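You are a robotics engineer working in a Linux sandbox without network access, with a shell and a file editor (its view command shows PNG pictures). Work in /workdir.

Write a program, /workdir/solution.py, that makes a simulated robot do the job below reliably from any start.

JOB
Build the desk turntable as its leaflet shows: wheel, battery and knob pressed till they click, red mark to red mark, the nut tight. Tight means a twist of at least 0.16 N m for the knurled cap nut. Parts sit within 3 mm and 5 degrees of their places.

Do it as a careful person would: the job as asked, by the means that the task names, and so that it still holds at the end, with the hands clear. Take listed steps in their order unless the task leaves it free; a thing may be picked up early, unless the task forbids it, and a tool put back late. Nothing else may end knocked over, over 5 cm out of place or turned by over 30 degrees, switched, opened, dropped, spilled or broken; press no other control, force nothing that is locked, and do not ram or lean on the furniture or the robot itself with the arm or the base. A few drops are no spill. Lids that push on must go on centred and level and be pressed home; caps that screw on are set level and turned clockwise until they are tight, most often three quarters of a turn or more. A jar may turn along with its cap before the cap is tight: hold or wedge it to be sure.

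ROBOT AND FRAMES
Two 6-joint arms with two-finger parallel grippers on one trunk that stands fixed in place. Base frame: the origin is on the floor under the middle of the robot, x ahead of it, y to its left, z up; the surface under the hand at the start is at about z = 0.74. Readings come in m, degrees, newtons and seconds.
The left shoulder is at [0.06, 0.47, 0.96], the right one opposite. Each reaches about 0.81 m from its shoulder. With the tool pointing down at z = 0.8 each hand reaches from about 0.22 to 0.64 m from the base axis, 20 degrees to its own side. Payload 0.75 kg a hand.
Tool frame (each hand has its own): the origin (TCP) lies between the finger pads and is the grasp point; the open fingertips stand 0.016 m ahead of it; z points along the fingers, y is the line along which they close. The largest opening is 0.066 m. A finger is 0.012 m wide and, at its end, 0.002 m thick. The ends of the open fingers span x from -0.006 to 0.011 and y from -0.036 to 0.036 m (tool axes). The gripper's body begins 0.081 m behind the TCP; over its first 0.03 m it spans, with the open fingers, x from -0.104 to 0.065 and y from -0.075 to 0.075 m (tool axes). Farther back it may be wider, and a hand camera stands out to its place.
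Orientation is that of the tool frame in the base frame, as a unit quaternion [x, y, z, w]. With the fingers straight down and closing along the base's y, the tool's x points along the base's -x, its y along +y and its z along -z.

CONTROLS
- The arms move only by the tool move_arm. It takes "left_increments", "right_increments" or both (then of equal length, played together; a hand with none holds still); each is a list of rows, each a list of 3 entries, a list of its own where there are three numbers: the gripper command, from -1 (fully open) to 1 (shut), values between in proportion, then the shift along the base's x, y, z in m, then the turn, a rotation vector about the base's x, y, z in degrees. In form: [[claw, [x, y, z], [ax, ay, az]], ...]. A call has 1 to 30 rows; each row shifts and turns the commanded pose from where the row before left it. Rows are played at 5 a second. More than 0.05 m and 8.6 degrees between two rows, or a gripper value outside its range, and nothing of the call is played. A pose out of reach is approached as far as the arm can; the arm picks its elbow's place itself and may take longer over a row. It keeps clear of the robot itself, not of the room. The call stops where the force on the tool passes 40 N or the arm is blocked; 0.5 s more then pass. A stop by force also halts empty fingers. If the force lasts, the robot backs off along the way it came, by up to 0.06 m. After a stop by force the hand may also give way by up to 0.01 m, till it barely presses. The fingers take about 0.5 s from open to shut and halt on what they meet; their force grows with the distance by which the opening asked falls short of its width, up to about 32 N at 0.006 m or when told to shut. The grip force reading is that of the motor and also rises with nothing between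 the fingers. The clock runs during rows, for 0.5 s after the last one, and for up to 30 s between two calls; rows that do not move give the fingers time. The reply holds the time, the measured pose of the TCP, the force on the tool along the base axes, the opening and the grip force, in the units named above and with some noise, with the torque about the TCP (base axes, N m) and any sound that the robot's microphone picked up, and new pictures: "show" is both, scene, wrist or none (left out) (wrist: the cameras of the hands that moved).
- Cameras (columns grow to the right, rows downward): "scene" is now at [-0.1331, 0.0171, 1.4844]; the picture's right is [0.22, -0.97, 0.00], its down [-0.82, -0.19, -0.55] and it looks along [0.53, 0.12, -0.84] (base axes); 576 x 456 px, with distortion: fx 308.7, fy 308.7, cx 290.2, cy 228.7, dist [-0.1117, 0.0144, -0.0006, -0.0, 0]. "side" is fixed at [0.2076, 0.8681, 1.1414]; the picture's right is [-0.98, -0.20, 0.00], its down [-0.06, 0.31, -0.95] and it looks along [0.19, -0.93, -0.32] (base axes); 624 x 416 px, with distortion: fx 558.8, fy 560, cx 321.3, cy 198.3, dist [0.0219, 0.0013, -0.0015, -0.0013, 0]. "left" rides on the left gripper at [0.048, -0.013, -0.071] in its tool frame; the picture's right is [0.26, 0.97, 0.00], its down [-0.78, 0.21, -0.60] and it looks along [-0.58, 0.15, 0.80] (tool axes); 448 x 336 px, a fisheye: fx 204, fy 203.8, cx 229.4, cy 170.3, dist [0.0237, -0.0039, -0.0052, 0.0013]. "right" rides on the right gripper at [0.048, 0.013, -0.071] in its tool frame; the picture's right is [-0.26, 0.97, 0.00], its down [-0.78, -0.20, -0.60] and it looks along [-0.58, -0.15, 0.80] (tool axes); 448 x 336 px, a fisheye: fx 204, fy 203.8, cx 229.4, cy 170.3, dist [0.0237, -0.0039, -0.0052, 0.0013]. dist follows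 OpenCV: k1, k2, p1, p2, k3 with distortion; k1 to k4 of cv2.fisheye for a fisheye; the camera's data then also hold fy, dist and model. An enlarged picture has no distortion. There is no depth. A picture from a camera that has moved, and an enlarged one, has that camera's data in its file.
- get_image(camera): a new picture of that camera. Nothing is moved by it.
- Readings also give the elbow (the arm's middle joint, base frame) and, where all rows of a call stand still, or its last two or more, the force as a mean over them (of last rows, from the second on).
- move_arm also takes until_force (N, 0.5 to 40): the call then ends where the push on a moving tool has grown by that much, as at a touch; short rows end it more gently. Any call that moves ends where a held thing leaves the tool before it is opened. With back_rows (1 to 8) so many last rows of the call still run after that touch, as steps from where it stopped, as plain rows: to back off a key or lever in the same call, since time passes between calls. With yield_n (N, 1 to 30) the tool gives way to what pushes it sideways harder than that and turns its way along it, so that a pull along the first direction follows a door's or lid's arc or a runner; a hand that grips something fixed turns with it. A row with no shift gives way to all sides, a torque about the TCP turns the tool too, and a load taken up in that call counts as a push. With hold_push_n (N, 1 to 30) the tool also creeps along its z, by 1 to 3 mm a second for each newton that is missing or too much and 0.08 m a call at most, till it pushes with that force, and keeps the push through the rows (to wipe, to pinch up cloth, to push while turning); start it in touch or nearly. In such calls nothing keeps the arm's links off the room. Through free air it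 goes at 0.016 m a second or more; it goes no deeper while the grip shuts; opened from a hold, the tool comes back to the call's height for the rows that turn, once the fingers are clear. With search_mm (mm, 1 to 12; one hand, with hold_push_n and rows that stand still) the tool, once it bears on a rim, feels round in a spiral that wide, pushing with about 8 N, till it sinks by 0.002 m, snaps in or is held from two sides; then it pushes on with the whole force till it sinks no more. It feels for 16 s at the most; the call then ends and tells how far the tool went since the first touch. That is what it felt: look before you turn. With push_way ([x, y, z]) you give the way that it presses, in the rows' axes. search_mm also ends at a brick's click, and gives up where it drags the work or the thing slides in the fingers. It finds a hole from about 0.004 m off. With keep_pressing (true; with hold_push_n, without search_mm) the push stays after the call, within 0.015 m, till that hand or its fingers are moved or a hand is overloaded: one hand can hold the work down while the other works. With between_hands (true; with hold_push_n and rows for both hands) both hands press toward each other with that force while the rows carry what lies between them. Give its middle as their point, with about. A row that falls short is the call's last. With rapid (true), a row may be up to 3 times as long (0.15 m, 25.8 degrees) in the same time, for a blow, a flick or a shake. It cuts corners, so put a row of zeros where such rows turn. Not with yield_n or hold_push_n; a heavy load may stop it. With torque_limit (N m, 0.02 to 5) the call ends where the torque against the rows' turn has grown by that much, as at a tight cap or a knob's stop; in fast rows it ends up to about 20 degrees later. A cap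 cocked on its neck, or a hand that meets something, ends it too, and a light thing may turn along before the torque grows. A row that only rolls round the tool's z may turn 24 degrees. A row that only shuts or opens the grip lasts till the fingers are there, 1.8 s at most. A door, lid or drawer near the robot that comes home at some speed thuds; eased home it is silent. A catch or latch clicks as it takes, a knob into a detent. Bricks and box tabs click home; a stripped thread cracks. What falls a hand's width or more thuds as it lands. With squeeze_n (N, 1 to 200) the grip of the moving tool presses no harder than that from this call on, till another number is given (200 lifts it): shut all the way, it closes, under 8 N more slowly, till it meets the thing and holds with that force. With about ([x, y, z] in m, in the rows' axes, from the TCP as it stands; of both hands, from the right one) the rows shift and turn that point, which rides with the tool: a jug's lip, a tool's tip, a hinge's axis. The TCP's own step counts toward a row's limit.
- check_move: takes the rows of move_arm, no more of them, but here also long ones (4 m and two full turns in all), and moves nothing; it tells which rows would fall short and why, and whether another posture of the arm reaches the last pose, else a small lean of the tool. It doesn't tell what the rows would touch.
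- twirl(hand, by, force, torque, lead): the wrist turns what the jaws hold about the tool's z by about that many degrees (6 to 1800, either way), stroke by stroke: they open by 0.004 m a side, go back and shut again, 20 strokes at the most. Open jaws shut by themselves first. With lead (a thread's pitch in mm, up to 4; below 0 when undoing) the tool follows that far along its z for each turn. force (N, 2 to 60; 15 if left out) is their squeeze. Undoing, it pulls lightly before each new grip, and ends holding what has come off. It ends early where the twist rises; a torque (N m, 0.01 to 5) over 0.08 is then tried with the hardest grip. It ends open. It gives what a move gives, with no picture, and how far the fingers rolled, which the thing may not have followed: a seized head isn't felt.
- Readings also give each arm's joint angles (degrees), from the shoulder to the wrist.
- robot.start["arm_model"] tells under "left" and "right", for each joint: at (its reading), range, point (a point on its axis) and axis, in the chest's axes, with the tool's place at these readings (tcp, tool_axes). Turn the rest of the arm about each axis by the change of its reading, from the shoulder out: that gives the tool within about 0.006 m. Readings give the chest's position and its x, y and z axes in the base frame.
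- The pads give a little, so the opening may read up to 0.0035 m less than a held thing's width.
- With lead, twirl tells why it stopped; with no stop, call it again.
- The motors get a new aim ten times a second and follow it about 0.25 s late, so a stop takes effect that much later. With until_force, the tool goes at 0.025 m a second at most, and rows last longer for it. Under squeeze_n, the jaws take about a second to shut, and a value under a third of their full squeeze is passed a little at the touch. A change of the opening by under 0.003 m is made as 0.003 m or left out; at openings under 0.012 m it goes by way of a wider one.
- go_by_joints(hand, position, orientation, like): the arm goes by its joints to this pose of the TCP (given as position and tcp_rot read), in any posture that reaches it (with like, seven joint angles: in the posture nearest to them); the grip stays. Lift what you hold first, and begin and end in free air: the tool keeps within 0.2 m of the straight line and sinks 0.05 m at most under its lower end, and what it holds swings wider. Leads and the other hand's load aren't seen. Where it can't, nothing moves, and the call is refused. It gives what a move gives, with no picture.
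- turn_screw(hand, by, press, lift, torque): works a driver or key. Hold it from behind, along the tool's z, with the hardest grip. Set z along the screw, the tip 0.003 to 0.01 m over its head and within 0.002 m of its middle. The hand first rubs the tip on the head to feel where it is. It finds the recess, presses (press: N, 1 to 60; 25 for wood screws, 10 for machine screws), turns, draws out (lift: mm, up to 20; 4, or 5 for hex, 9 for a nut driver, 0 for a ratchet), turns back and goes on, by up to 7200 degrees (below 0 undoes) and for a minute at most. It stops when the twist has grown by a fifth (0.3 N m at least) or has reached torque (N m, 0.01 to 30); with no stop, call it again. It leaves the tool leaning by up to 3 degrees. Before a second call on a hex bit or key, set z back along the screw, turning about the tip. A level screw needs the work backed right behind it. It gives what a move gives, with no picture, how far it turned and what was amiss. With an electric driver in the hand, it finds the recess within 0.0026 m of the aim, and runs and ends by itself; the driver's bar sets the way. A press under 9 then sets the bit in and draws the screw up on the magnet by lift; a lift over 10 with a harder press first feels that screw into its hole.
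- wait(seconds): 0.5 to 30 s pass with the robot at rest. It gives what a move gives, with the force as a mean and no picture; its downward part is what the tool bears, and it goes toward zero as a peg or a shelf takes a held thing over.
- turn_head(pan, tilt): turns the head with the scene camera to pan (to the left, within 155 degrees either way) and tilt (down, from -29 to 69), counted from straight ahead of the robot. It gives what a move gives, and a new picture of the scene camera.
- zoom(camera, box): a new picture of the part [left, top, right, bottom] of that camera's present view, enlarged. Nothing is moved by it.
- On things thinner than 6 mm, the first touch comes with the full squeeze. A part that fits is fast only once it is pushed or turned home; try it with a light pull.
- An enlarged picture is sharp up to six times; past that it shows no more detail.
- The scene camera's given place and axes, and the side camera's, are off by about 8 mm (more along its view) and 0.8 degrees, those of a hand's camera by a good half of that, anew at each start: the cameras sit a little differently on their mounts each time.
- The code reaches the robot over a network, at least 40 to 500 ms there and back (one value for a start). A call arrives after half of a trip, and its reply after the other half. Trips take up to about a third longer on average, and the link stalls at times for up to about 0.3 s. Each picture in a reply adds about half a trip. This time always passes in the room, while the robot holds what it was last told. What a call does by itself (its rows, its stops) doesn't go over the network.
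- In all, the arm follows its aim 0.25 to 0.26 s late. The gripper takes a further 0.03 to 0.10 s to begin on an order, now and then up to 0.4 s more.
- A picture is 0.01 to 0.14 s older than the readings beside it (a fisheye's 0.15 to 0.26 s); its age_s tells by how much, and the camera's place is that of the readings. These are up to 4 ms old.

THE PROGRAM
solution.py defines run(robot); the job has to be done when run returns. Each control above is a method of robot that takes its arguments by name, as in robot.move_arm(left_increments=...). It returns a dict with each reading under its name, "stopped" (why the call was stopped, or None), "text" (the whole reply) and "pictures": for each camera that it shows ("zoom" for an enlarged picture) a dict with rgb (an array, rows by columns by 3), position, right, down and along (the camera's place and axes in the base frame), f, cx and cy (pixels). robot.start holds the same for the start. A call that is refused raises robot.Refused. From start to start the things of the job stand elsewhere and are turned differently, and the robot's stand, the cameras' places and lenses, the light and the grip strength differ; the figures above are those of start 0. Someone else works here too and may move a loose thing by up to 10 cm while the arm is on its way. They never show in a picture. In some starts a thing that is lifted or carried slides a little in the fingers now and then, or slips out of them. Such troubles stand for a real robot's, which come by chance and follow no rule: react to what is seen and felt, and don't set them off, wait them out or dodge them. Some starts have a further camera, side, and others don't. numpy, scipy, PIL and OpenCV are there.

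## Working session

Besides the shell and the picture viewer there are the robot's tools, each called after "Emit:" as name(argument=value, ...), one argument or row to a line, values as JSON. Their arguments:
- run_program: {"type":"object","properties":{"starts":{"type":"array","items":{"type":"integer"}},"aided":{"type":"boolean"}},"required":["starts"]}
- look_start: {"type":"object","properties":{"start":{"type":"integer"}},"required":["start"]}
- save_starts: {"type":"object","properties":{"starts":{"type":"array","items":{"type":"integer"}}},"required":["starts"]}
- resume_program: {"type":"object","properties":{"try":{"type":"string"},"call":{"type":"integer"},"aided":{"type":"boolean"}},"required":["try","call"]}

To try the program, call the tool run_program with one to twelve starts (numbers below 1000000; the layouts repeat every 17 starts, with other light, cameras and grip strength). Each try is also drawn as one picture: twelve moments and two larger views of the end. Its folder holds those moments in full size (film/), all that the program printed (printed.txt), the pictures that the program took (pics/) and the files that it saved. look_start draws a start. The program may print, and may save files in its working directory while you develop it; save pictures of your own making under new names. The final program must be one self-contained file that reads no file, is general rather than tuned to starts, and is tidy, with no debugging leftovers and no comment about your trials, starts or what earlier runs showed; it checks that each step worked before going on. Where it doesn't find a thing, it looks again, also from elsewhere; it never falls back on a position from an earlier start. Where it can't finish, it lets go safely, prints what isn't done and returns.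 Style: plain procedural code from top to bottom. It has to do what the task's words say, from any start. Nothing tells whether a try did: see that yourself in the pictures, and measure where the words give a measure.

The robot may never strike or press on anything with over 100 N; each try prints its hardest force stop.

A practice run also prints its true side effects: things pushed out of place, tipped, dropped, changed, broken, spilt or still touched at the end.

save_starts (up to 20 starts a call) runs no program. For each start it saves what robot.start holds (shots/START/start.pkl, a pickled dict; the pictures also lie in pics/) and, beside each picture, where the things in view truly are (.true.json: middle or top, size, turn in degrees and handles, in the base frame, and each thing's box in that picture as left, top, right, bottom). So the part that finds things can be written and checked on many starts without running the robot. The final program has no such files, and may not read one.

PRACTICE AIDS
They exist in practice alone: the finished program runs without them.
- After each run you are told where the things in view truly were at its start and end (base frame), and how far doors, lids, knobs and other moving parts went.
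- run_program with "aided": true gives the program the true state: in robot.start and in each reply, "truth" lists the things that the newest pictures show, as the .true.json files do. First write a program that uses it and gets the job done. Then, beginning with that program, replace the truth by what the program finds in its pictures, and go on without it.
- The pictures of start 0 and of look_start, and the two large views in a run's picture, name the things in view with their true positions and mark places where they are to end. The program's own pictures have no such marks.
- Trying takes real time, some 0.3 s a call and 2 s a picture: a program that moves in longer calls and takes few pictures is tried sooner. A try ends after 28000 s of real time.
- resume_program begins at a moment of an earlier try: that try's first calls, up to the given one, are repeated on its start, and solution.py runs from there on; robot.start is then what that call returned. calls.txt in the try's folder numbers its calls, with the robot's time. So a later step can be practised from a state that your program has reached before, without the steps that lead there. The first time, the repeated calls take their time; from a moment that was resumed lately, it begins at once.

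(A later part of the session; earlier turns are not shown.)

```bash
cd /workdir && cat src/8_*.py
```

```text
# ---------------------------------------------------------------- picking and carrying

HOVER = 45.0


def nearest_alike(kind, goal, X):
    """The pose as good as the goal that a part reaches from pose X by the least turn."""
    if kind not in ROUND:
        return max(goal @ SYMMETRIES[kind], key=lambda Y: np.trace(Y[:3, :3].T @ X[:3, :3]))
    axis = goal[:3, 2] * (-1 if kind == 'roller' and goal[:3, 2] @ X[:3, 2] < 0 else 1)
    return pose(Rotation.align_vectors([axis], [X[:3, 2]])[0].as_matrix() @ X[:3, :3], goal[:3, 3])


def refine(name, view, radius):
    """A lying thing's pose in a hand's view, sought within radius of where it was, and how well it fits."""
    shape, X, blinds = shape_of(kind_of(name)), THINGS[name], obstacles(but=name)
    start = slide(shape, X, view, radius, blinds, 3)[1]
    return best_of(fit(shape, Y, [view], (6, 6, 1, 1, 1, 10), blinds, (12, 6, 4, 3)) for Y in (X, start))


def inspect(robot, hand, name):
    """Brings the places of a thing and its neighbours up to date by the hand's camera.
    Returns how much lower than the table the arm sees them, or None if the thing is not there."""
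    kind = kind_of(name)
    middle = middle_of(kind, THINGS[name])
    view = look(robot, hand, middle, SIZES[kind] + 45)
    seen = [name]
    for other in [other for other in THINGS if other != name]:
        if norm(middle_of(kind_of(other), THINGS[other]) - middle) < SIZES[kind_of(other)] + 45:
            X, quality = refine(other, view, 6)
            if quality > 0.6 and len(outline(SHAPES[kind_of(other)], X, view)[0]) > 80:
                THINGS[other] = X
                seen.append(other)
    X, quality = refine(name, view, 12)
    if quality < 0.68 and kind != 'base':
        X, quality = best_of([(X, quality), recognise(kind, view, middle, 20, obstacles(but=name))])
    if quality < 0.45:
        WORLD['in vain'].setdefault(kind, []).append(THINGS.pop(name)[:3, 3])
        return None
    THINGS[name] = read_label(X, view)[0] if kind == 'battery' else X
    sink = np.clip(TABLE - min(corners(kind_of(each), THINGS[each])[:, 2].min() for each in seen), 0, 8)
    THINGS.update({each: raised(THINGS[each], sink) for each in seen})
    return sink


def gripping(hand):
    return ARMS[hand]['opening'] > max(ARMS[hand]['width'] - 6, 1)


def held_pose(hand):
    return tool_pose(hand) @ ARMS[hand]['held']


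def let_go(robot, hand, rise=HOVER):
    """Opens the jaws where the hand stands and lifts it clear."""
    ARMS[hand]['part'] = None
    set_jaws(robot, hand, ARMS[hand]['width'] + PLAY, 4)
    glide(robot, hand, raised(tool_pose(hand), rise))


def approach(robot, name, seat, shunned):
    """Brings a hand over a thing, ready for its next move. Returns that move, or None."""
    for _ in range(3):
        move = plan(name, seat, shunned)
        if move is None:
            return None
        hand = move['hand']
        park(robot, 'left' if hand == 'right' else 'right')
        ARMS[hand].update(claw=claw_for(move['width'] + PLAY), width=move['width'])
        if not travel(robot, hand, raised(move['pick'], HOVER)) or (sink := inspect(robot, hand, name)) is None:
            return None
        target = nearest_alike(kind_of(name), THINGS[name], move['pick'] @ inv(move['grip'])) @ move['grip']
        change = offset(target, move['pick'])
        cost = strain(hand, target[None], slack=3) + crowding(target[None], move['width'], reliefs(but=name))
        if norm(change[:3]) < 20 and norm(change[3:]) < 15 and np.isfinite(cost):
            return {**move, 'pick': raised(target, -sink), 'pose': raised(THINGS[name], -sink)}
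    return None


def pick(robot, name, seat, shunned=None):
    """Takes hold of a thing for its next move. Returns that move, or None if it did not work."""
    move = approach(robot, name, seat, shunned)
    if move is None:
        return None
    hand, arm = move['hand'], ARMS[move['hand']]
    settle(robot, hand, raised(move['pick'], 22), within=1.5, tries=3)
    if glide(robot, hand, move['pick'], pace=8):
        settle(robot, hand, move['pick'], within=2, tries=1)
        set_jaws(robot, hand, 0, 5)
        if gripping(hand) and arm['opening'] < move['width'] + 2.5:
            del THINGS[name]
            arm.update(part=name, held=inv(tool_pose(hand)) @ move['pose'], origin=move['pick'])
            arm['held'][1, 3] -= apply(arm['held'] @ move['grip'], PINCH)[1]
            return move
    arm['setbacks'].append(move['pick'])
    let_go(robot, hand)
    return None


def find_held(robot, hand, least=0.35):
    """Brings the pose of the part between the fingers up to date. Tells whether it is there."""
    arm, kind = ARMS[hand], kind_of(ARMS[hand]['part'])
    if not gripping(hand):
        return False
    view = look(robot, hand, middle_of(kind, held_pose(hand)), SIZES[kind] + 8)
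    trials = []
    for swing in (0, 15, -15, 30, -30):
        X = view['tool'] @ shift(PINCH) @ turn(1, swing) @ shift(-PINCH) @ arm['held']
        for start, reach in ((X, 12), (slide(SHAPES[kind], X, view, 8, shrink=5, level=False)[1], 24)):
            trials.append(fit(SHAPES[kind], start, [view], (3, 3, 3, 5, 5, 5), (), (reach, 12, 6, 4, 3), X, spacing=6))
        X, quality = best_of(trials)
        if quality > 0.55:
            break
    if quality > least:
        arm['held'] = inv(view['tool']) @ X
    return quality > least


def tool_for(hand, goal):
    """The tool's pose that puts the held part at the goal."""
    return nearest_alike(kind_of(ARMS[hand]['part']), goal, held_pose(hand)) @ inv(ARMS[hand]['held'])


def set_down(robot, hand, place):
    """Stands the held part on the table."""
    name = ARMS[hand]['part']
    find_held(robot, hand)
    if gripping(hand):
        glide(robot, hand, tool_for(hand, place), pace=8)
        THINGS[name] = nearest_alike(kind_of(name), place, held_pose(hand))
    let_go(robot, hand)


def put_aside(robot, hand):
    """Frees a hand of the part that it still holds."""
    arm, name = ARMS[hand], ARMS[hand]['part']
    heights = reliefs(but=name)
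    trials = [(arm['origin'] @ arm['held'], -1000, arm['origin'])]
    for X in waypoints(name, held_pose(hand), heights, np.zeros(heights[0].shape, bool)):
        tools = X @ SYMMETRIES[kind_of(name)] @ inv(arm['held'])
        costs = strain(hand, tools) + crowding(tools, arm['width'], heights)
        trials.append((X, -costs.min(), tools[costs.argmin()]))
    place, _, tool = best_of(trials)
    travel(robot, hand, raised(tool, 25))
    set_down(robot, hand, place)


# ---------------------------------------------------------------- fitting

# How high over its seat a part first meets it.
ENTRY = {'roller': 14.5, 'motor': 6.5, 'bearing': 66.7, 'wheel': 9, 'platter': 39.7, 'nut': 9.5, 'guard': 14, 'knob': 12,
         'battery': 8}
CLICKING = ('wheel', 'knob', 'battery')
SWING = 160.0   # how far the wrist rolls either way in a stroke
TIGHT = 0.2     # N m: the twist asked of the nut, with a margin for the noise of its reading


def find_base(robot, hand, seat, blinds):
    """Brings the base's pose up to date by the hand's camera. Returns the view, or None if the base is not there."""
    view = look(robot, hand, apply(THINGS['base'], seat[:3, 3] * [0.7, 0.7, 0] + 20 * UP), 110)
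    X, quality = fit(shape_of('base'), THINGS['base'], [view], (4, 4, 4, 1, 1, 2), blinds, (8, 4, 3, 3))
    if quality < 0.6:
        X, quality = best_of([(X, quality), sight_base(view, THINGS['base'], 30, blinds)])
    if quality < 0.45:
        return None
    THINGS['base'] = X
    return view


def aim(robot, hand, step):
    """The tool's pose that seats the held part, by fresh looks at the part and the base; None if that can't be done."""
    kind, seat = STEPS[step]
    if not find_held(robot, hand) or find_base(robot, hand, seat, moved(SHAPES[kind], held_pose(hand))['solids']) is None:
        return None
    target = tool_for(hand, THINGS['base'] @ seat)
    return target if np.isfinite(strain(hand, target[None], slack=8)) else None


def press(robot, hand, target, force):
    """Pushes down with a force that grows evenly, rocking a little, and eases off again."""
    q = joints_for(hand, target)
    way = np.sign(joints_for(hand, raised(target, -5)) - q)
    forces = np.r_[np.arange(2, force, 3), [force] * 4]
    pushes = [[np.cos(k * np.pi / 2), np.sin(k * np.pi / 2), -f] for k, f in enumerate(forces)]
    play(robot, hand, [command_for(hand, q, way, push) for push in pushes], still=0)
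    follow(robot, hand, [ARMS[hand]['joints']] * 3)


def press_home(robot, hand, target, kind, clicks):
    """Presses a part that clicks harder and harder until it has, and any other lightly."""
    for force in (12, 18, 25, 32) if kind in CLICKING else (4,):
        if kind not in CLICKING or WORLD['clicks'] == clicks:
            press(robot, hand, target, force)


def insert(robot, hand, step):
    """Lines the held part up over its seat and lowers it in, anew if it lands on the rim.
    Returns the tool's pose at the seat, or None if the part did not go in."""
    kind = STEPS[step][0]
    entry = ENTRY[kind]
    for attempt in range(14):
        target = aim(robot, hand, step)
        if target is None:
            return None
        stray = turn(2, 137.5 * attempt) @ shift([0.35 * np.sqrt(max(attempt - 3, 0)), 0, 0])
        over = shift(stray[:3, 3]) @ target
        settle(robot, hand, raised(over, entry + 3), within=0.6, tries=6)
        if kind == 'nut':
            return target if glide(robot, hand, raised(over, entry - 2), pace=2, push=-UP) else None
        glide(robot, hand, raised(over, entry - 6.5), pace=3)
        if tool_pose(hand)[2, 3] < target[2, 3] + entry - 3:
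            glide(robot, hand, target, pace=5)
            return target
        glide(robot, hand, raised(over, entry + 8))
    ARMS[hand]['setbacks'].append(target)
    return None


def check_seat(robot, hand, step):
    """Looks at a part on the base. Returns its pose, or None if it is not seen, and whether it sits in its place."""
    kind, seat = STEPS[step]
    view = find_base(robot, hand, seat, moved(SHAPES[kind], THINGS['base'] @ seat)['solids'])
    if view is None:
        return None, False
    place, blinds = THINGS['base'] @ seat, moved(shape_of('base'), THINGS['base'])['solids']
    X, quality = best_of(fit(SHAPES[kind], raised(place, height), [view], (1, 1, 5, 4, 4, 4), blinds, (8, 4, 3, 3))
                         for height in (0, 3, 7, 12))
    if quality < 0.4:
        return None, False
    X = read_label(X, view)[0] if kind == 'battery' else X
    error = offset(X, nearest_alike(kind, place, X))
    return X, norm(error[:3]) < 2.2 and norm(error[3:]) < 4


def over_nut(hand, X):
    """The tool's pose for turning the nut at pose X: upright, the fingertips clear of the platter's hub."""
    tips = np.r_[X[:2, 3], max(X[2, 3] + 3, THINGS['base'][2, 3] + 75.5)]
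    return nearest_alike('nut', shift(tips) @ UPSIDE_DOWN, tool_pose(hand)) @ shift([-1.5, 0, -17])


def find_nut(robot, hand, X):
    """Looks between the open fingers for the nut at pose X. Tells whether it stands on the spindle."""
    ARMS[hand]['held'] = inv(tool_pose(hand)) @ X
    if not find_held(robot, hand, least=0.5):
        return False
    X = held_pose(hand)
    return 66 < X[2, 3] - THINGS['base'][2, 3] < 86 and angle_between(X[:3, 2], UP) < 10


def grip_nut(robot, hand, seat):
    """Lets go of the nut, rolls back, and takes hold of it again in its middle. Tells whether it is on the spindle."""
    arm, X = ARMS[hand], held_pose(hand)
    set_jaws(robot, hand, arm['width'] + PLAY, 3)
    roll(robot, hand, SIDE[hand] * arm['joints'][5] - SWING, 23)
    if not find_nut(robot, hand, X):
        glide(robot, hand, raised(tool_pose(hand), 30))
        find_base(robot, hand, seat, ())
        X = THINGS['base'] @ seat
        settle(robot, hand, raised(over_nut(hand, X), 22), within=1.5)
        if not any(find_nut(robot, hand, raised(X, height)) for height in (0, 7)):
            return False
    X = held_pose(hand)
    settle(robot, hand, over_nut(hand, X), within=1, tries=5)
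    arm['held'] = inv(tool_pose(hand)) @ X
    arm['held'][1, 3] = 0
    set_jaws(robot, hand, 0, 4)
    return gripping(hand) and arm['opening'] < arm['width'] + 2.5


def twist_nut(robot, hand):
    """Turns the nut on in short steps, bearing down so that the base stays. Returns the twist that it takes."""
    follow(robot, hand, [ARMS[hand]['joints']], push=-4 * UP)
    twists = []
    while len(twists) < 4 and sum(twists[-2:]) < 0.54:
        twists.append(abs(roll(robot, hand, 6, 4)[hand + '_wrist_torque'][2]))
    follow(robot, hand, [ARMS[hand]['joints']] * 2)
    return np.mean(twists[-2:])


def tighten(robot, hand, seat):
    """Screws the nut down, stroke by stroke. Tells whether it is tight; None if it has come off the spindle.
    The twist read at the end of a free stroke is the wrist's own friction."""
    arm, frictions, snug = ARMS[hand], [0.04], False
    for _ in range(15):
        if snug:
            twist = twist_nut(robot, hand) - np.mean(frictions)
            if twist > TIGHT:
                return True
            snug = twist > 0.08
        else:
            stroke = roll(robot, hand, SWING + SIDE[hand] * arm['joints'][5], 12, torque_limit=0.12)
            twist = stroke[hand + '_wrist_torque'][2]
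            snug = bool(stroke['stopped']) or abs(twist) > 0.13
            frictions += [] if snug else [twist]
        if not any(grip_nut(robot, hand, seat) for _ in range(3)):
            return None
        follow(robot, hand, [arm['joints']], still=0)
    return False


def tap_home(robot, hand, step, X, clicks):
    """Presses with the shut fingertips on a part that stands at pose X, not quite home."""
    kind = STEPS[step][0]
    middle = middle_of(kind, X)
    top = np.r_[middle[:2], corners(kind, X)[:, 2].max()]
    T = pointing(heading(top - shoulder(hand)), lean(hand, top))
    target = shift(top - apply(T, [2.5, 0, 17])) @ T
    ARMS[hand]['claw'] = claw_for(12)
    travel(robot, hand, raised(target, 8))
    settle(robot, hand, raised(target, 4), within=1.5, tries=2)
    glide(robot, hand, target, pace=3)
    press_home(robot, hand, target, kind, clicks)
    let_go(robot, hand, rise=HOVER + 15)


def mount(robot, hand, step):
    """Fits the held part and checks it. A part that does not go in stays in the hand."""
    (kind, seat), name, clicks = STEPS[step], ARMS[hand]['part'], WORLD['clicks']
    target = insert(robot, hand, step)
    if target is None:
        return
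    if kind == 'nut':
        tight = tighten(robot, hand, seat)
        let_go(robot, hand)
        if tight is not None:
            WORLD['done'][step] = name
            WORLD['faults'] += [] if tight else ['the nut is not tight']
        return
    press_home(robot, hand, target, kind, clicks)
    let_go(robot, hand, rise=max(HOVER, ENTRY[kind] + 10))
    for taps_left in (2, 1, 0):
        X, seated = check_seat(robot, hand, step)
        if WORLD['clicks'] > clicks if kind in CLICKING else seated:
            WORLD['done'][step] = name
            return
        THINGS[name] = THINGS['base'] @ seat if X is None else X
        if X is None or not taps_left or kind in ('roller', 'motor', 'bearing', 'platter'):
            return
        tap_home(robot, hand, step, X, clicks)
        del THINGS[name]


def advance(robot, name, step, stand=None, shunned=None):
    """Makes one move with a part: to its seat if that can be done, else to a better place on the table."""
    kind, seat = STEPS[step]
    move = pick(robot, name, (THINGS['base'] if stand is None else stand) @ seat, shunned)
    if move is None:
        return
    hand, place = move['hand'], move['place']
    if (glide(robot, hand, raised(tool_pose(hand), 15), pace=6, still=0)
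            and travel(robot, hand, raised(move['put'], ENTRY[kind] + 14 if place is None else 25))):
        mount(robot, hand, step) if place is None else set_down(robot, hand, place)
    if ARMS[hand]['part'] and not gripping(hand):
        let_go(robot, hand)


def clear(robot, names, stand, shunned):
    """Takes the first of these parts that can be moved out of the shunned cells. Tells whether there was one."""
    for name in names:
        steps = [step for step, (kind, _) in enumerate(STEPS) if kind == kind_of(name)]
        if steps and plan(name, stand @ STEPS[steps[0]][1], shunned):
            advance(robot, name, steps[0], stand, shunned)
            return True
    return False


def pull_base(robot, stand):
    """Slides the base by its spindle to its new stand."""
    move = pick(robot, 'base', stand)
    if move is not None:
        hand = move['hand']
        here = tool_pose(hand)
        target = shift((stand - held_pose(hand))[:3, 3] * [1, 1, 0]) @ here
        glide(robot, hand, target, pace=8, push=3 * unit((target - here)[:3, 3]))
        follow(robot, hand, [ARMS[hand]['joints']] * 2)
        THINGS['base'] = on_table(*held_pose(hand)[:2, 3], heading(held_pose(hand)[:, 0]))
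        let_go(robot, hand, rise=60)


def audit(robot, kinds):
    """Looks at the fitted parts of these kinds from both sides. One that is out of its place is to be fitted again."""
    doubtful = {step: None for step in WORLD['done'] if STEPS[step][0] in kinds}
    for hand in SIDE:
        if doubtful:
            travel(robot, hand, viewpoint(hand, apply(THINGS['base'], 30 * UP), 0, 25, 260))
        for step in list(doubtful):
            name = WORLD['done'].pop(step)
            doubtful[step], seated = check_seat(robot, hand, step)
            WORLD['done'][step] = name
            if seated:
                del doubtful[step]
        park(robot, hand)
    for step, X in doubtful.items():
        THINGS[WORLD['done'].pop(step)] = THINGS['base'] @ STEPS[step][1] if X is None else X
```

```bash
cd /workdir && cat dev/harness.py && cat lg mo ed.py build.sh st.py rp.py && cat t12.py
```

```text
"""Dev harness: logs, overlays, checkpoints, replay."""
import sys, os, time, pickle, copy, traceback, glob
sys.path.insert(0,'/workdir/dev')
import numpy as np, cv2
import main as M
np.set_printoptions(precision=1,suppress=True,linewidth=200)
S=dict(call=0,t=0,depth=0,log=None,fits=[],truth={},save=True,npic=0,replies={},last=None)
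def log(*a):
    print(f"[{S['call']:4d} {S['t']:6.1f}]"+'  '*S['depth'],*a,file=S['log'],flush=True)
class Proxy:
    def __init__(s,robot): s.robot=robot; s.start=robot.start; s.Refused=robot.Refused
    def __getattr__(s,name):
        def call(**k):
            S['call']+=1
            try: r=getattr(s.robot,name)(**k)
            except s.Refused as e: log('REFUSED',name,e); raise
            S['t']=r.get('time_s',S['t'])
            if 'left_position' in r: S['last']=r
            if S['save']:
                with open('replies.pkl','ab') as f:
                    pickle.dump((S['call'],name,k,{**r,'pictures':{c:{a:b for a,b in p.items() if a!='rgb' or name=='turn_head'} for c,p in r.get('pictures',{}).items()}}),f)
            extra=[l for l in r['text'].split('\n') if not l.startswith(('time_s','left_','right_','chest','head pan','left joints allow','right joints allow','truth')) and l.strip()]
            if name!='zoom' and (r.get('stopped') or extra and name!='turn_head' and extra!=['ok']): log('<<',name,r.get('stopped'),' | '.join(extra)[:300])
            seen={}
            for t in r.get('truth') or []: seen.setdefault(t['name'],[]).append(t)
            S['truth'].update(seen)
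            return r
        return call
def short(a):
    if isinstance(a,np.ndarray):
        if a.shape==(4,4): return f"<{a[0,3]:.1f},{a[1,3]:.1f},{a[2,3]:.1f} t{M.angle_between(a[:3,2],M.UP*np.sign(a[2,2]+1e-9)):.1f} y{M.heading(a[:,0]):.0f}>"
        return str(a) if a.size<8 else '.'
    if isinstance(a,dict): return ('{'+' '.join(f'{k}={short(v)}' for k,v in a.items() if k!='grip')+'}') if 'grip' in a else '.'
    if isinstance(a,tuple): return '('+' '.join(map(short,a))+')'
    if isinstance(a,(float,np.floating)): return f'{a:.2f}'
    if isinstance(a,(str,int,bool,np.bool_,np.integer)) or a is None: return str(a)
    return ''
def overlay(tag):
    byview={}
    for shape,X,q,views,blinds in S['fits']:
        for v in views:
            e=byview.setdefault(id(v),(v,{}))[1]; k=len(shape['edges'])
            if k not in e or q>e[k][2]: e[k]=(shape,X,q,blinds)
    S['fits'].clear()
    for v,e in byview.values():
        im=np.clip(v['image'],0,255).astype('u1'); y=14
        for shape,X,q,blinds in e.values():
            for u in M.outline(v.get('shape',shape),X,v,blinds,5)[1]: cv2.circle(im,(int(u[0]*16),int(u[1]*16)),12,(255,0,255),-1,cv2.LINE_AA,4)
        cv2.putText(im,f"{v.get('call',0)} {tag} "+' '.join(f'{x[2]:.2f}' for x in e.values()),(3,14),0,0.5,(255,0,0),1,cv2.LINE_AA)
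        cv2.imwrite(f"{S['dir']}/{v.get('call',0):04d}_{tag}.jpg",im[...,::-1],[1,92])
    return [[round(x[2],2) for x in e.values()] for v,e in byview.values()]
def trace(name,pic=False,post=None,enter=False):
    if not hasattr(M,name): return
    f=getattr(M,name)
    def g(*a,**k):
        args=' '.join(filter(None,map(short,a)))
        if enter: log(name,args); S['depth']+=1
        if pic: S['fits'].clear()
        try: r=f(*a,**k)
        finally: S['depth']-=enter
        o=overlay(name) if pic else ''
        p=post(r,*a) if post else ''
        if p is not None: log('=',name,'' if enter else args,'->',short(r),o,p)
        return r
    setattr(M,name,g)
def miss(r,robot,hand,target,*a,**k):
    L=S['last']; return f"err{M.offset(M.tool_pose(hand),target)} F{np.array(L[hand+'_wrist_force'])}"
def state(): return copy.deepcopy((M.ARMS,M.THINGS,{k:v for k,v in M.WORLD.items()}))
def restore(st):
    for d,s in zip((M.ARMS,M.THINGS,M.WORLD),copy.deepcopy(st)): d.clear(); d.update(s)
def checkpoint():
    if S['save']: pickle.dump(state(),open(f"cp/{S['call']:04d}.pkl",'wb'))
def install(dir='ov',logfile='log.txt'):
    S['log']=open(logfile,'w') if logfile else sys.stdout; S['dir']=dir; os.makedirs(dir,exist_ok=True)
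    if S['save']: os.makedirs('cp',exist_ok=True)
    fit=M.fit
    def fit2(shape,X,views,freedom,blinds=(),*a,**k):
        r=fit(shape,X,views,freedom,blinds,*a,**k); S['fits'].append((shape,r[0],r[1],views,blinds)); return r
    M.fit=fit2
    zoom=M.zoom
    def zoom2(*a,**k):
        v=zoom(*a,**k); v['call']=S['call']; return v
    M.zoom=zoom2
    ov=M.overview
    def ov2(*a,**k):
        S['view']=ov(*a,**k); return S['view']
    M.overview=ov2
    def surveyed(r,*a,**k):
        S['fits'].clear(); v=S['view']; im=np.clip(v['image'],0,255).astype('u1')
        for n,X in M.THINGS.items():
            for u in M.outline(M.shape_of(M.kind_of(n)),X,v,M.obstacles(n),3)[1]: cv2.circle(im,(int(u[0]*16),int(u[1]*16)),8,(255,0,255),-1,cv2.LINE_AA,4)
        cv2.imwrite(f"{S['dir']}/{v['call']:04d}_survey.jpg",im[...,::-1],[1,92])
        return 'missing '+str([n for n in M.NAMES if n not in M.THINGS and n not in M.WORLD['done'].values()])
    trace('survey',post=surveyed); trace('search',post=lambda r,robot,n,*a:short(M.THINGS.get(n)))
    for n in ('calibrate','advance','pick','mount','insert','pull_base','set_down','tighten','put_aside','tap_home','audit','look_around','twist_nut','grip_nut','make_room'): trace(n,enter=True)
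    trace('find_fingers'); trace('choose_stand'); trace('plan'); trace('solve_zeros',post=lambda *a:str([M.ARMS[h]['zero'] for h in M.SIDE]))
    trace('inspect',True,lambda r,robot,h,n:short(M.THINGS.get(n)))
    trace('find_held',True,lambda r,robot,h,*a:f"{M.ARMS[h]['held'][:3,3]} z{M.ARMS[h]['held'][:3,2]*57.3} w{M.ARMS[h]['opening']:.1f}")
    trace('find_base',True,lambda *a:short(M.THINGS.get('base')))
    trace('check_seat',True,lambda r,robot,h,step,*a:'' if r[0] is None else str(M.offset(r[0],M.nearest_alike(M.STEPS[step][0],M.THINGS['base']@M.STEPS[step][1],r[0]))))
    for n in ('glide','settle','travel','press'): trace(n,post=miss)
    trace('roll',post=lambda r,robot,h,*a,**k:f"q{M.ARMS[h]['joints'][5]:.1f} T{r[h+'_wrist_torque'][2]} w{M.ARMS[h]['opening']:.1f} z{M.held_pose(h)[2,3]-M.THINGS['base'][2,3]:.1f}")
    trace('set_jaws',post=lambda r,robot,h,*a:f"w{M.ARMS[h]['opening']:.1f}")
    for n in ('next_move','mount','tighten'):
        def wrap(f,n=n):
            def g(*a,**k):
                log('---- CHECKPOINT',n,S['call']); checkpoint(); return f(*a,**k)
            return g
        setattr(M,n,wrap(getattr(M,n)))
def go(robot,body=None,resume=None):
    install(); p=Proxy(robot)
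    if resume:
        restore(pickle.load(open(f'/workdir/runs/{resume[0]}/cp/{resume[1]:04d}.pkl','rb'))); S['call']=resume[1]; S['last']=robot.start
        M.wake=lambda r:None
    t=time.time()
    try: (body or M.run)(p)
    except Exception as e:
        log(traceback.format_exc()); print('EXC',repr(e)[:200])
    print('done',len(M.WORLD['done']),'cpu',round(time.process_time()),'calls',S['call'],'t',S['t'],'real',round(time.time()-t))
class Replay:
    class Refused(Exception): pass
    def __init__(s,run,call):
        s.run=f'/workdir/runs/{run}'; s.R={}; s.n=call; s.start=None
        with open(s.run+'/replies.pkl','rb') as f:
            try:
                while True: c,name,k,r=pickle.load(f); s.R[c]=(name,k,r)
            except EOFError: pass
        fs=sorted(glob.glob(s.run+'/pics/*_zoom.png'),key=lambda f:int(f.split('/')[-1].split('_')[0])); cs=[c for c in s.R if s.R[c][0]=='zoom']
        s.files=dict(zip(cs,fs[len(fs)-len(cs):]))
    def __getattr__(s,name):
        def call(**k):
            s.n+=1; n,kk,r=s.R[s.n]
            if n!=name: raise StopIteration(f'diverged at {s.n}: {name} vs {n}')
            r=copy.deepcopy(r)
            if name=='zoom': r['pictures']['zoom']['rgb']=cv2.imread(s.files[s.n])[...,::-1]
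            return r
        return call
def replay(run,call,logfile=None):
    S['save']=False
    if S['log'] is None: install('/workdir/v/ov',logfile)
    restore(pickle.load(open(f'/workdir/runs/{run}/cp/{call:04d}.pkl','rb'))); S['call']=call
    return Proxy(Replay(run,call))
def truth(robot,cam,*names):
    r=robot.zoom(camera=cam,box=[60,30,390,300])
    return [(t['name'][-5:],[round(1000*c) for c in t['centre']],t['yaw'],t['tilt'],*[{a:b} for a,b in t.items() if a not in('name','centre','yaw','tilt','size','foot_top_z','box')]) for t in r.get('truth',[]) if any(n in t['name'] for n in names)]
#!/bin/bash
# lg RUN [from] [to] [regex]: compact log
grep -v "joints allow\|CHECKPOINT\|= search" /workdir/runs/$1/log.txt | awk -v a=${2:-0} -v b=${3:-99999} '{n=substr($0,2,4)+0; if(n>=a&&n<=b) print}' | sed -E 's/^\[ *([0-9]+) +([0-9]+)\.[0-9]\] */\1 /; s/ -> (True|None)//; s/ +/ /g; s/(glide|settle|travel|press) (left|right) <[^>]*>/\1/; s/ (left|right) / /; s/(move_arm None )?hand out of reach, approached as far as the arm can://; s/(plan [a-z]+( [0-9])?) <[^>]*>/\1/; s/ = / /; s/the commanded pose is now.*//' | grep -E "${4:-.}" | cut -c1-${W:-170}
#!/bin/bash
# mo cols scale files...
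python3 /workdir/montage.py /workdir/v/a.png "$@"
def sub(f,a,b):
    import glob
    f=glob.glob(f'/workdir/src/{f}*.py')[0]
    s=open(f).read(); assert s.count(a)==1,(f,a,s.count(a)); open(f,'w').write(s.replace(a,b))
def func(f,name,new):
    import glob,re
    f=glob.glob(f'/workdir/src/{f}*.py')[0]
    s=open(f).read(); m=re.search(r'^def '+name+r'\(.*?(?=\n\n\n|\n*\Z)',s,re.S|re.M); assert m,name
    open(f,'w').write(s[:m.start()]+new.strip('\n')+s[m.end():] if new else s[:m.start()]+s[m.end()+3:])
#!/bin/sh
cd /workdir; cat src/[1-9]*.py > dev/main.py; python3 -m py_compile dev/main.py
import re,glob,sys,numpy as np,collections
np.set_printoptions(precision=2,suppress=True,linewidth=200)
I=collections.defaultdict(list); C=collections.defaultdict(list); Hd=collections.defaultdict(list); P=collections.defaultdict(list); B=[]
K=['roller']*3+'motor bearing wheel platter nut guard knob battery'.split()
for f in sorted(sum([glob.glob(f'runs/{p}*/log.txt') for p in sys.argv[1:]],[])):
    part=None; n=0
    for l in open(f):
        if m:=re.search(r'\] +advance (\w+)',l): part=m[1]
        if m:=re.search(r'= inspect \w+ (\w+).*\[\[(.*)\]\] (\S+)',l): I[m[1]].append(float(m[2].split(',')[-1])*(-1 if m[3]=='None' else 1))
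        if m:=re.search(r'= check_seat \w+ (\d+) .*(True|False)\) \[\[(.*?)\]\] \[(.*)\]',l): C[K[int(m[1])]].append([float(m[3].split(',')[-1]),*map(float,m[4].split())])
        if m:=re.search(r'= find_held .*\[\[(.*?)\]\]',l): Hd[part].append(float(m[1])); n+=1
        if m:=re.search(r'= find_base .*\[\[(.*?)\]\]',l): B.append(float(m[1].split(',')[-1]))
        if re.search(r'\] +insert ',l): n=0
        if re.search(r'= insert ',l): P[part].append(n if '<' in l else -n)
print('inspect'); [print(' ',k,len(v),np.sort(v)[:8],np.median(v)) for k,v in I.items()]
print('held'); [print(' ',k,len(v),np.sort(v)[:6],np.median(v)) for k,v in Hd.items()]
print('base',np.sort(B)[:10],np.median(B))
print('seat')
for k,v in C.items():
    v=np.array(v); print(' ',k,len(v),'q',v[:,0].min(),'xy',np.sort(np.hypot(v[:,1],v[:,2]))[-3:],'z',np.percentile(v[:,3],[0,10,50,90,100]),'ang',np.sort(np.linalg.norm(v[:,4:],axis=1))[-3:])
print('pecks'); [print(' ',k,dict(sorted(collections.Counter(v).items()))) for k,v in P.items()]
import sys,pickle,numpy as np
def load(run):
    R={}
    with open(f'/workdir/runs/{run}/replies.pkl','rb') as f:
        try:
            while True: c,name,k,r=pickle.load(f); R[c]=(name,k,r)
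        except EOFError: pass
    return R
if __name__=='__main__':
    R=load(sys.argv[1])
    for c in range(int(sys.argv[2]),int(sys.argv[3])+1):
        name,k,r=R[c]
        if name=='zoom':
            if len(sys.argv)>4: print(c,[(t['centre'],t['yaw'],t['tilt'],{a:b for a,b in t.items() if a not in('name','centre','yaw','tilt','size','foot_top_z','box')}) for t in r.get('truth',[]) if any(a in t['name'] for a in sys.argv[4:])])
            continue
        h=k.get('hand') or [a for a in k if 'incr' in a][0].split('_')[0]
        print(c,name,r['time_s'],np.round(np.array(r[h+'_position'])*1000,1),r[h+'_wrist_force'],r[h+'_wrist_torque'],r[h+'_gripper_width'],r[h+'_grasp_force'],r['stopped'] or '',r.get('heard',''))
# offline planning on the true layouts
import sys,time,json; sys.path.insert(0,'/workdir/dev')
from show import *; from truth import things
N={'turntable base':'base','roller holder':'holder','brass bearing':'bearing','stepper motor':'motor','dotted platter':'platter','wheel guard':'guard','drive wheel':'wheel','knurled cap nut':'nut','battery pack':'battery','speed knob':'knob','roller':'roller'}
for h in M.SIDE: M.ARMS[h]=dict(zero=np.zeros(6),setbacks=[])
def load(s):
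    M.THINGS.clear(); W=M.WORLD; W['done']={}; W['leaflet']=[]; W['stuck']=[]; k=0; T=things(s)
    line=[t['centre'][1] for t in T if 'plug' in t['name']]; line=max(line)*1000+55 if line else -330
    for t in T:
        if t['name'] not in N: continue
        n=N[t['name']]; c=np.array(t['centre'])*1000
        if n=='roller':
            k+=1; n=f'roller {k}'; rest=M.RESTS['roller'][{751:1,753:2}.get(round(c[2]),0)][0]
        else: rest=M.RESTS[n][0][0]
        M.THINGS[n]=M.resting(M.kind_of(n),rest,t['yaw'],c[0],c[1],752 if n[:6]=='roller' and c[2]>760 else 740)
    G=M.GROUND; W['area']=((G[...,0]>220)&(G[...,0]<700)&(G[...,1]>line)&(G[...,1]<line+620)).astype('u1'); W['bare']=W['area']
def tilt(T): return int(M.angle_between(T[:3,2],-M.UP))
def do(name,seat,shun=None):
    out=''
    for i in range(4):
        p=M.plan(name,seat,shun)
        if p is None: return out+' NONE'
        out+=f" {p['hand'][0]}{tilt(p['pick'])}>{tilt(p['put'])}({p['cost']:.0f})"
        if p['place'] is None: return out
        M.THINGS[name]=p['place']; out+='*'
        if shun is not None: return out
    return out+' LOOP'
if __name__=='__main__':
  for s in map(int,sys.argv[1:]) if sys.argv[1:] else range(17):
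    load(s); t=time.time(); X=M.THINGS['base']; Y=M.choose_stand(); C=M.corridor(X,Y)
    print(s,X[:2,3],'->',Y[:2,3],round(M.awkwardness(Y),1),'missing',[n for n in M.NAMES if n not in M.THINGS])
    o=''
    for n in M.in_the_way(C):
        if n=='holder': o+=' HOLDER'; continue
        seat=[Y@S for k,S in M.STEPS if k==M.kind_of(n)][0]; o+=' '+n+do(n,seat,C|M.footprint([Y],25))
    print('   clear',o); M.THINGS['base']=Y; o=''
    for i,(k,S) in enumerate(M.STEPS):
        ns=[n for n in M.THINGS if M.kind_of(n)==k]
        if not ns: continue
        n=ns[0]; o+=' '+k[:3]+do(n,Y@S); M.WORLD['done'][i]=n; del M.THINGS[n]
    print('   ',o,round(time.time()-t))
```

```bash
cd /workdir && for s in 0 8 11; do echo == $s; W=200 ./lg 017_start$s 0 9999 'check_seat 3|advance motor' | head -8; done
```

```text
== 0
137 advance motor 3 <400.0,90.0,739.3 t0.0 y-92> .
265 advance motor 3
285 check_seat 3 -> (<405.1,46.8,744.9 t3.7 y-84> False) [[0.78]] [-0.3 0.8 -2.1 1.4 3.2 0.3]
380 advance motor 3
== 8
104 advance motor 3 <400.0,-120.0,740.9 t0.2 y-75> .
239 advance motor 3
261 check_seat 3 -> (<448.4,-131.0,748.9 t4.4 y-41> False) [[0.84]] [-1.2 -1.8 1. -3.6 2.2 0.2]
265 advance motor 3
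300 check_seat 3 -> (<449.0,-130.4,746.6 t4.9 y-42> False) [[0.82]] [ 0. -1.1 -1. -4.5 1.6 -0.4]
304 advance motor 3
324 check_seat 3 -> (<449.5,-129.7,745.9 t3.3 y-42> True) [[0.8]] [ 0.4 -0.9 -1.6 -3.3 0.1 -0.4]
== 11
66 advance motor 3 <370.0,0.0,739.0 t0.0 y-83> .
339 advance motor 3
360 check_seat 3 -> (<405.4,-34.0,746.5 t4.9 y-55> False) [[0.8]] [ 0.2 -1.2 -0.6 -4.5 2.2 -0.2]
364 advance motor 3
416 check_seat 3 -> (<406.6,-33.1,747.8 t2.7 y-56> True) [[0.78]] [ 1. -0.8 0.2 -2.2 -2. -0.5]
```

```bash
cd /workdir && python3 rp.py 017_start8 255 264 motor 'turntable base' | cut -c1-330; echo; python3 rp.py 017_start8 297 301 motor 'turntable base' | cut -c1-330; echo;  python3 rp.py 017_start11 358 361 motor 'turntable base' | cut -c1-330; echo; python3 rp.py 017_start0 284 286 motor 'turntable base' | cut -c1-330
```

```text
255 move_arm 447.6 [ 449.7 -133.7  777.2] [-2.0, -2.3, 6.9] [-0.09, 0.1, 0.05] 0.0268 27.7  
256 move_arm 449.0 [ 450.1 -133.3  777.7] [-7.1, -6.0, -0.8] [-0.01, -0.11, 0.01] 0.0268 28.5  
257 move_arm 450.7 [ 450.4 -133.5  777.1] [-3.6, -0.8, 11.8] [-0.06, 0.01, 0.07] 0.0268 28.1  
258 move_arm 452.5 [ 450.3 -133.5  777.2] [2.2, 1.1, 0.3] [-0.08, 0.07, 0.04] 0.0268 27.8  
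259 move_arm 454.1 [ 450.2 -133.2  777.2] [2.6, 1.7, -1.3] [-0.16, 0.12, 0.0] 0.0408 0.0  
260 move_arm 456.2 [ 449.9 -132.7  821.2] [-0.3, 0.1, -4.3] [0.12, -0.13, -0.02] 0.0408 0.0  
261 [([0.418, -0.105, 0.781], -42.0, 0, {}), ([0.448, -0.131, 0.768], -132.0, 0, {})]
262 move_arm 458.0 [ 449.7 -132.   904.4] [-0.1, 0.3, -3.6] [0.15, -0.12, -0.01] 0.0408 0.0  
263 go_by_joints 459.9 [ 314.9 -491.3 1030.5] [6.2, 0.8, 1.1] [0.03, -0.19, 0.02] 0.0408 0.2  
264 [([0.418, -0.105, 0.781], -42.0, 0, {}), ([0.448, -0.131, 0.768], -132.0, 0, {})]

297 move_arm 507.5 [ 450.7 -132.4  778.4] [6.3, 4.3, 3.1] [-0.24, 0.14, 0.0] 0.0274 28.0  
298 move_arm 509.1 [ 451.  -132.6  778.6] [-1.0, -0.8, 0.1] [0.08, -0.03, 0.02] 0.0414 0.1  
299 move_arm 511.1 [ 449.4 -131.   822. ] [-0.3, 0.6, -4.2] [0.16, -0.13, 0.02] 0.0414 0.1  
300 [([0.417, -0.104, 0.781], -42.0, 0, {}), ([0.447, -0.131, 0.768], -132.0, 0, {})]
301 move_arm 513.0 [ 447.3 -132.5  904.2] [0.5, -0.7, -3.1] [0.11, -0.13, 0.0] 0.0414 0.0  

358 move_arm 585.3 [407.4 -37.4 776.7] [2.1, 2.3, -0.2] [-0.14, 0.06, 0.02] 0.0408 0.0  
359 move_arm 587.4 [406.7 -37.6 821.2] [3.2, 3.0, -3.4] [0.05, -0.04, -0.01] 0.0408 0.0  
360 [([0.381, -0.002, 0.781], -55.0, 0, {}), ([0.404, -0.035, 0.768], 124.0, 0, {})]
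361 move_arm 589.4 [406.1 -38.1 906. ] [0.4, -0.7, -3.7] [0.08, -0.12, 0.01] 0.0408 0.1  

284 move_arm 485.6 [412.1  41.9 819.8] [-0.8, 0.6, -4.0] [-0.08, -0.12, -0.03] 0.0407 0.0  
285 [([0.407, 0.088, 0.781], -84.0, 0, {}), ([0.411, 0.047, 0.768], 6.0, 0, {})]
286 move_arm 487.6 [412.3  42.4 904.1] [-1.5, 0.6, -3.5] [-0.09, -0.1, 0.01] 0.0407 0.1  
```

```bash
cd /workdir && ./mo 3 1 runs/017_start8/ov/0261_check_seat.jpg runs/017_start8/ov/0300_check_seat.jpg runs/017_start11/ov/0360_check_seat.jpg runs/017_start0/ov/0285_check_seat.jpg runs/017_start8/ov/0324_check_seat.jpg runs/017_start11/ov/0416_check_seat.jpg 2>&1; ls runs/017_start8/ov | sed -n '/02[56]/p'
```

```text
0261_check_seat.jpg
0261_find_base.jpg
0264_survey.jpg
0267_inspect.jpg
```

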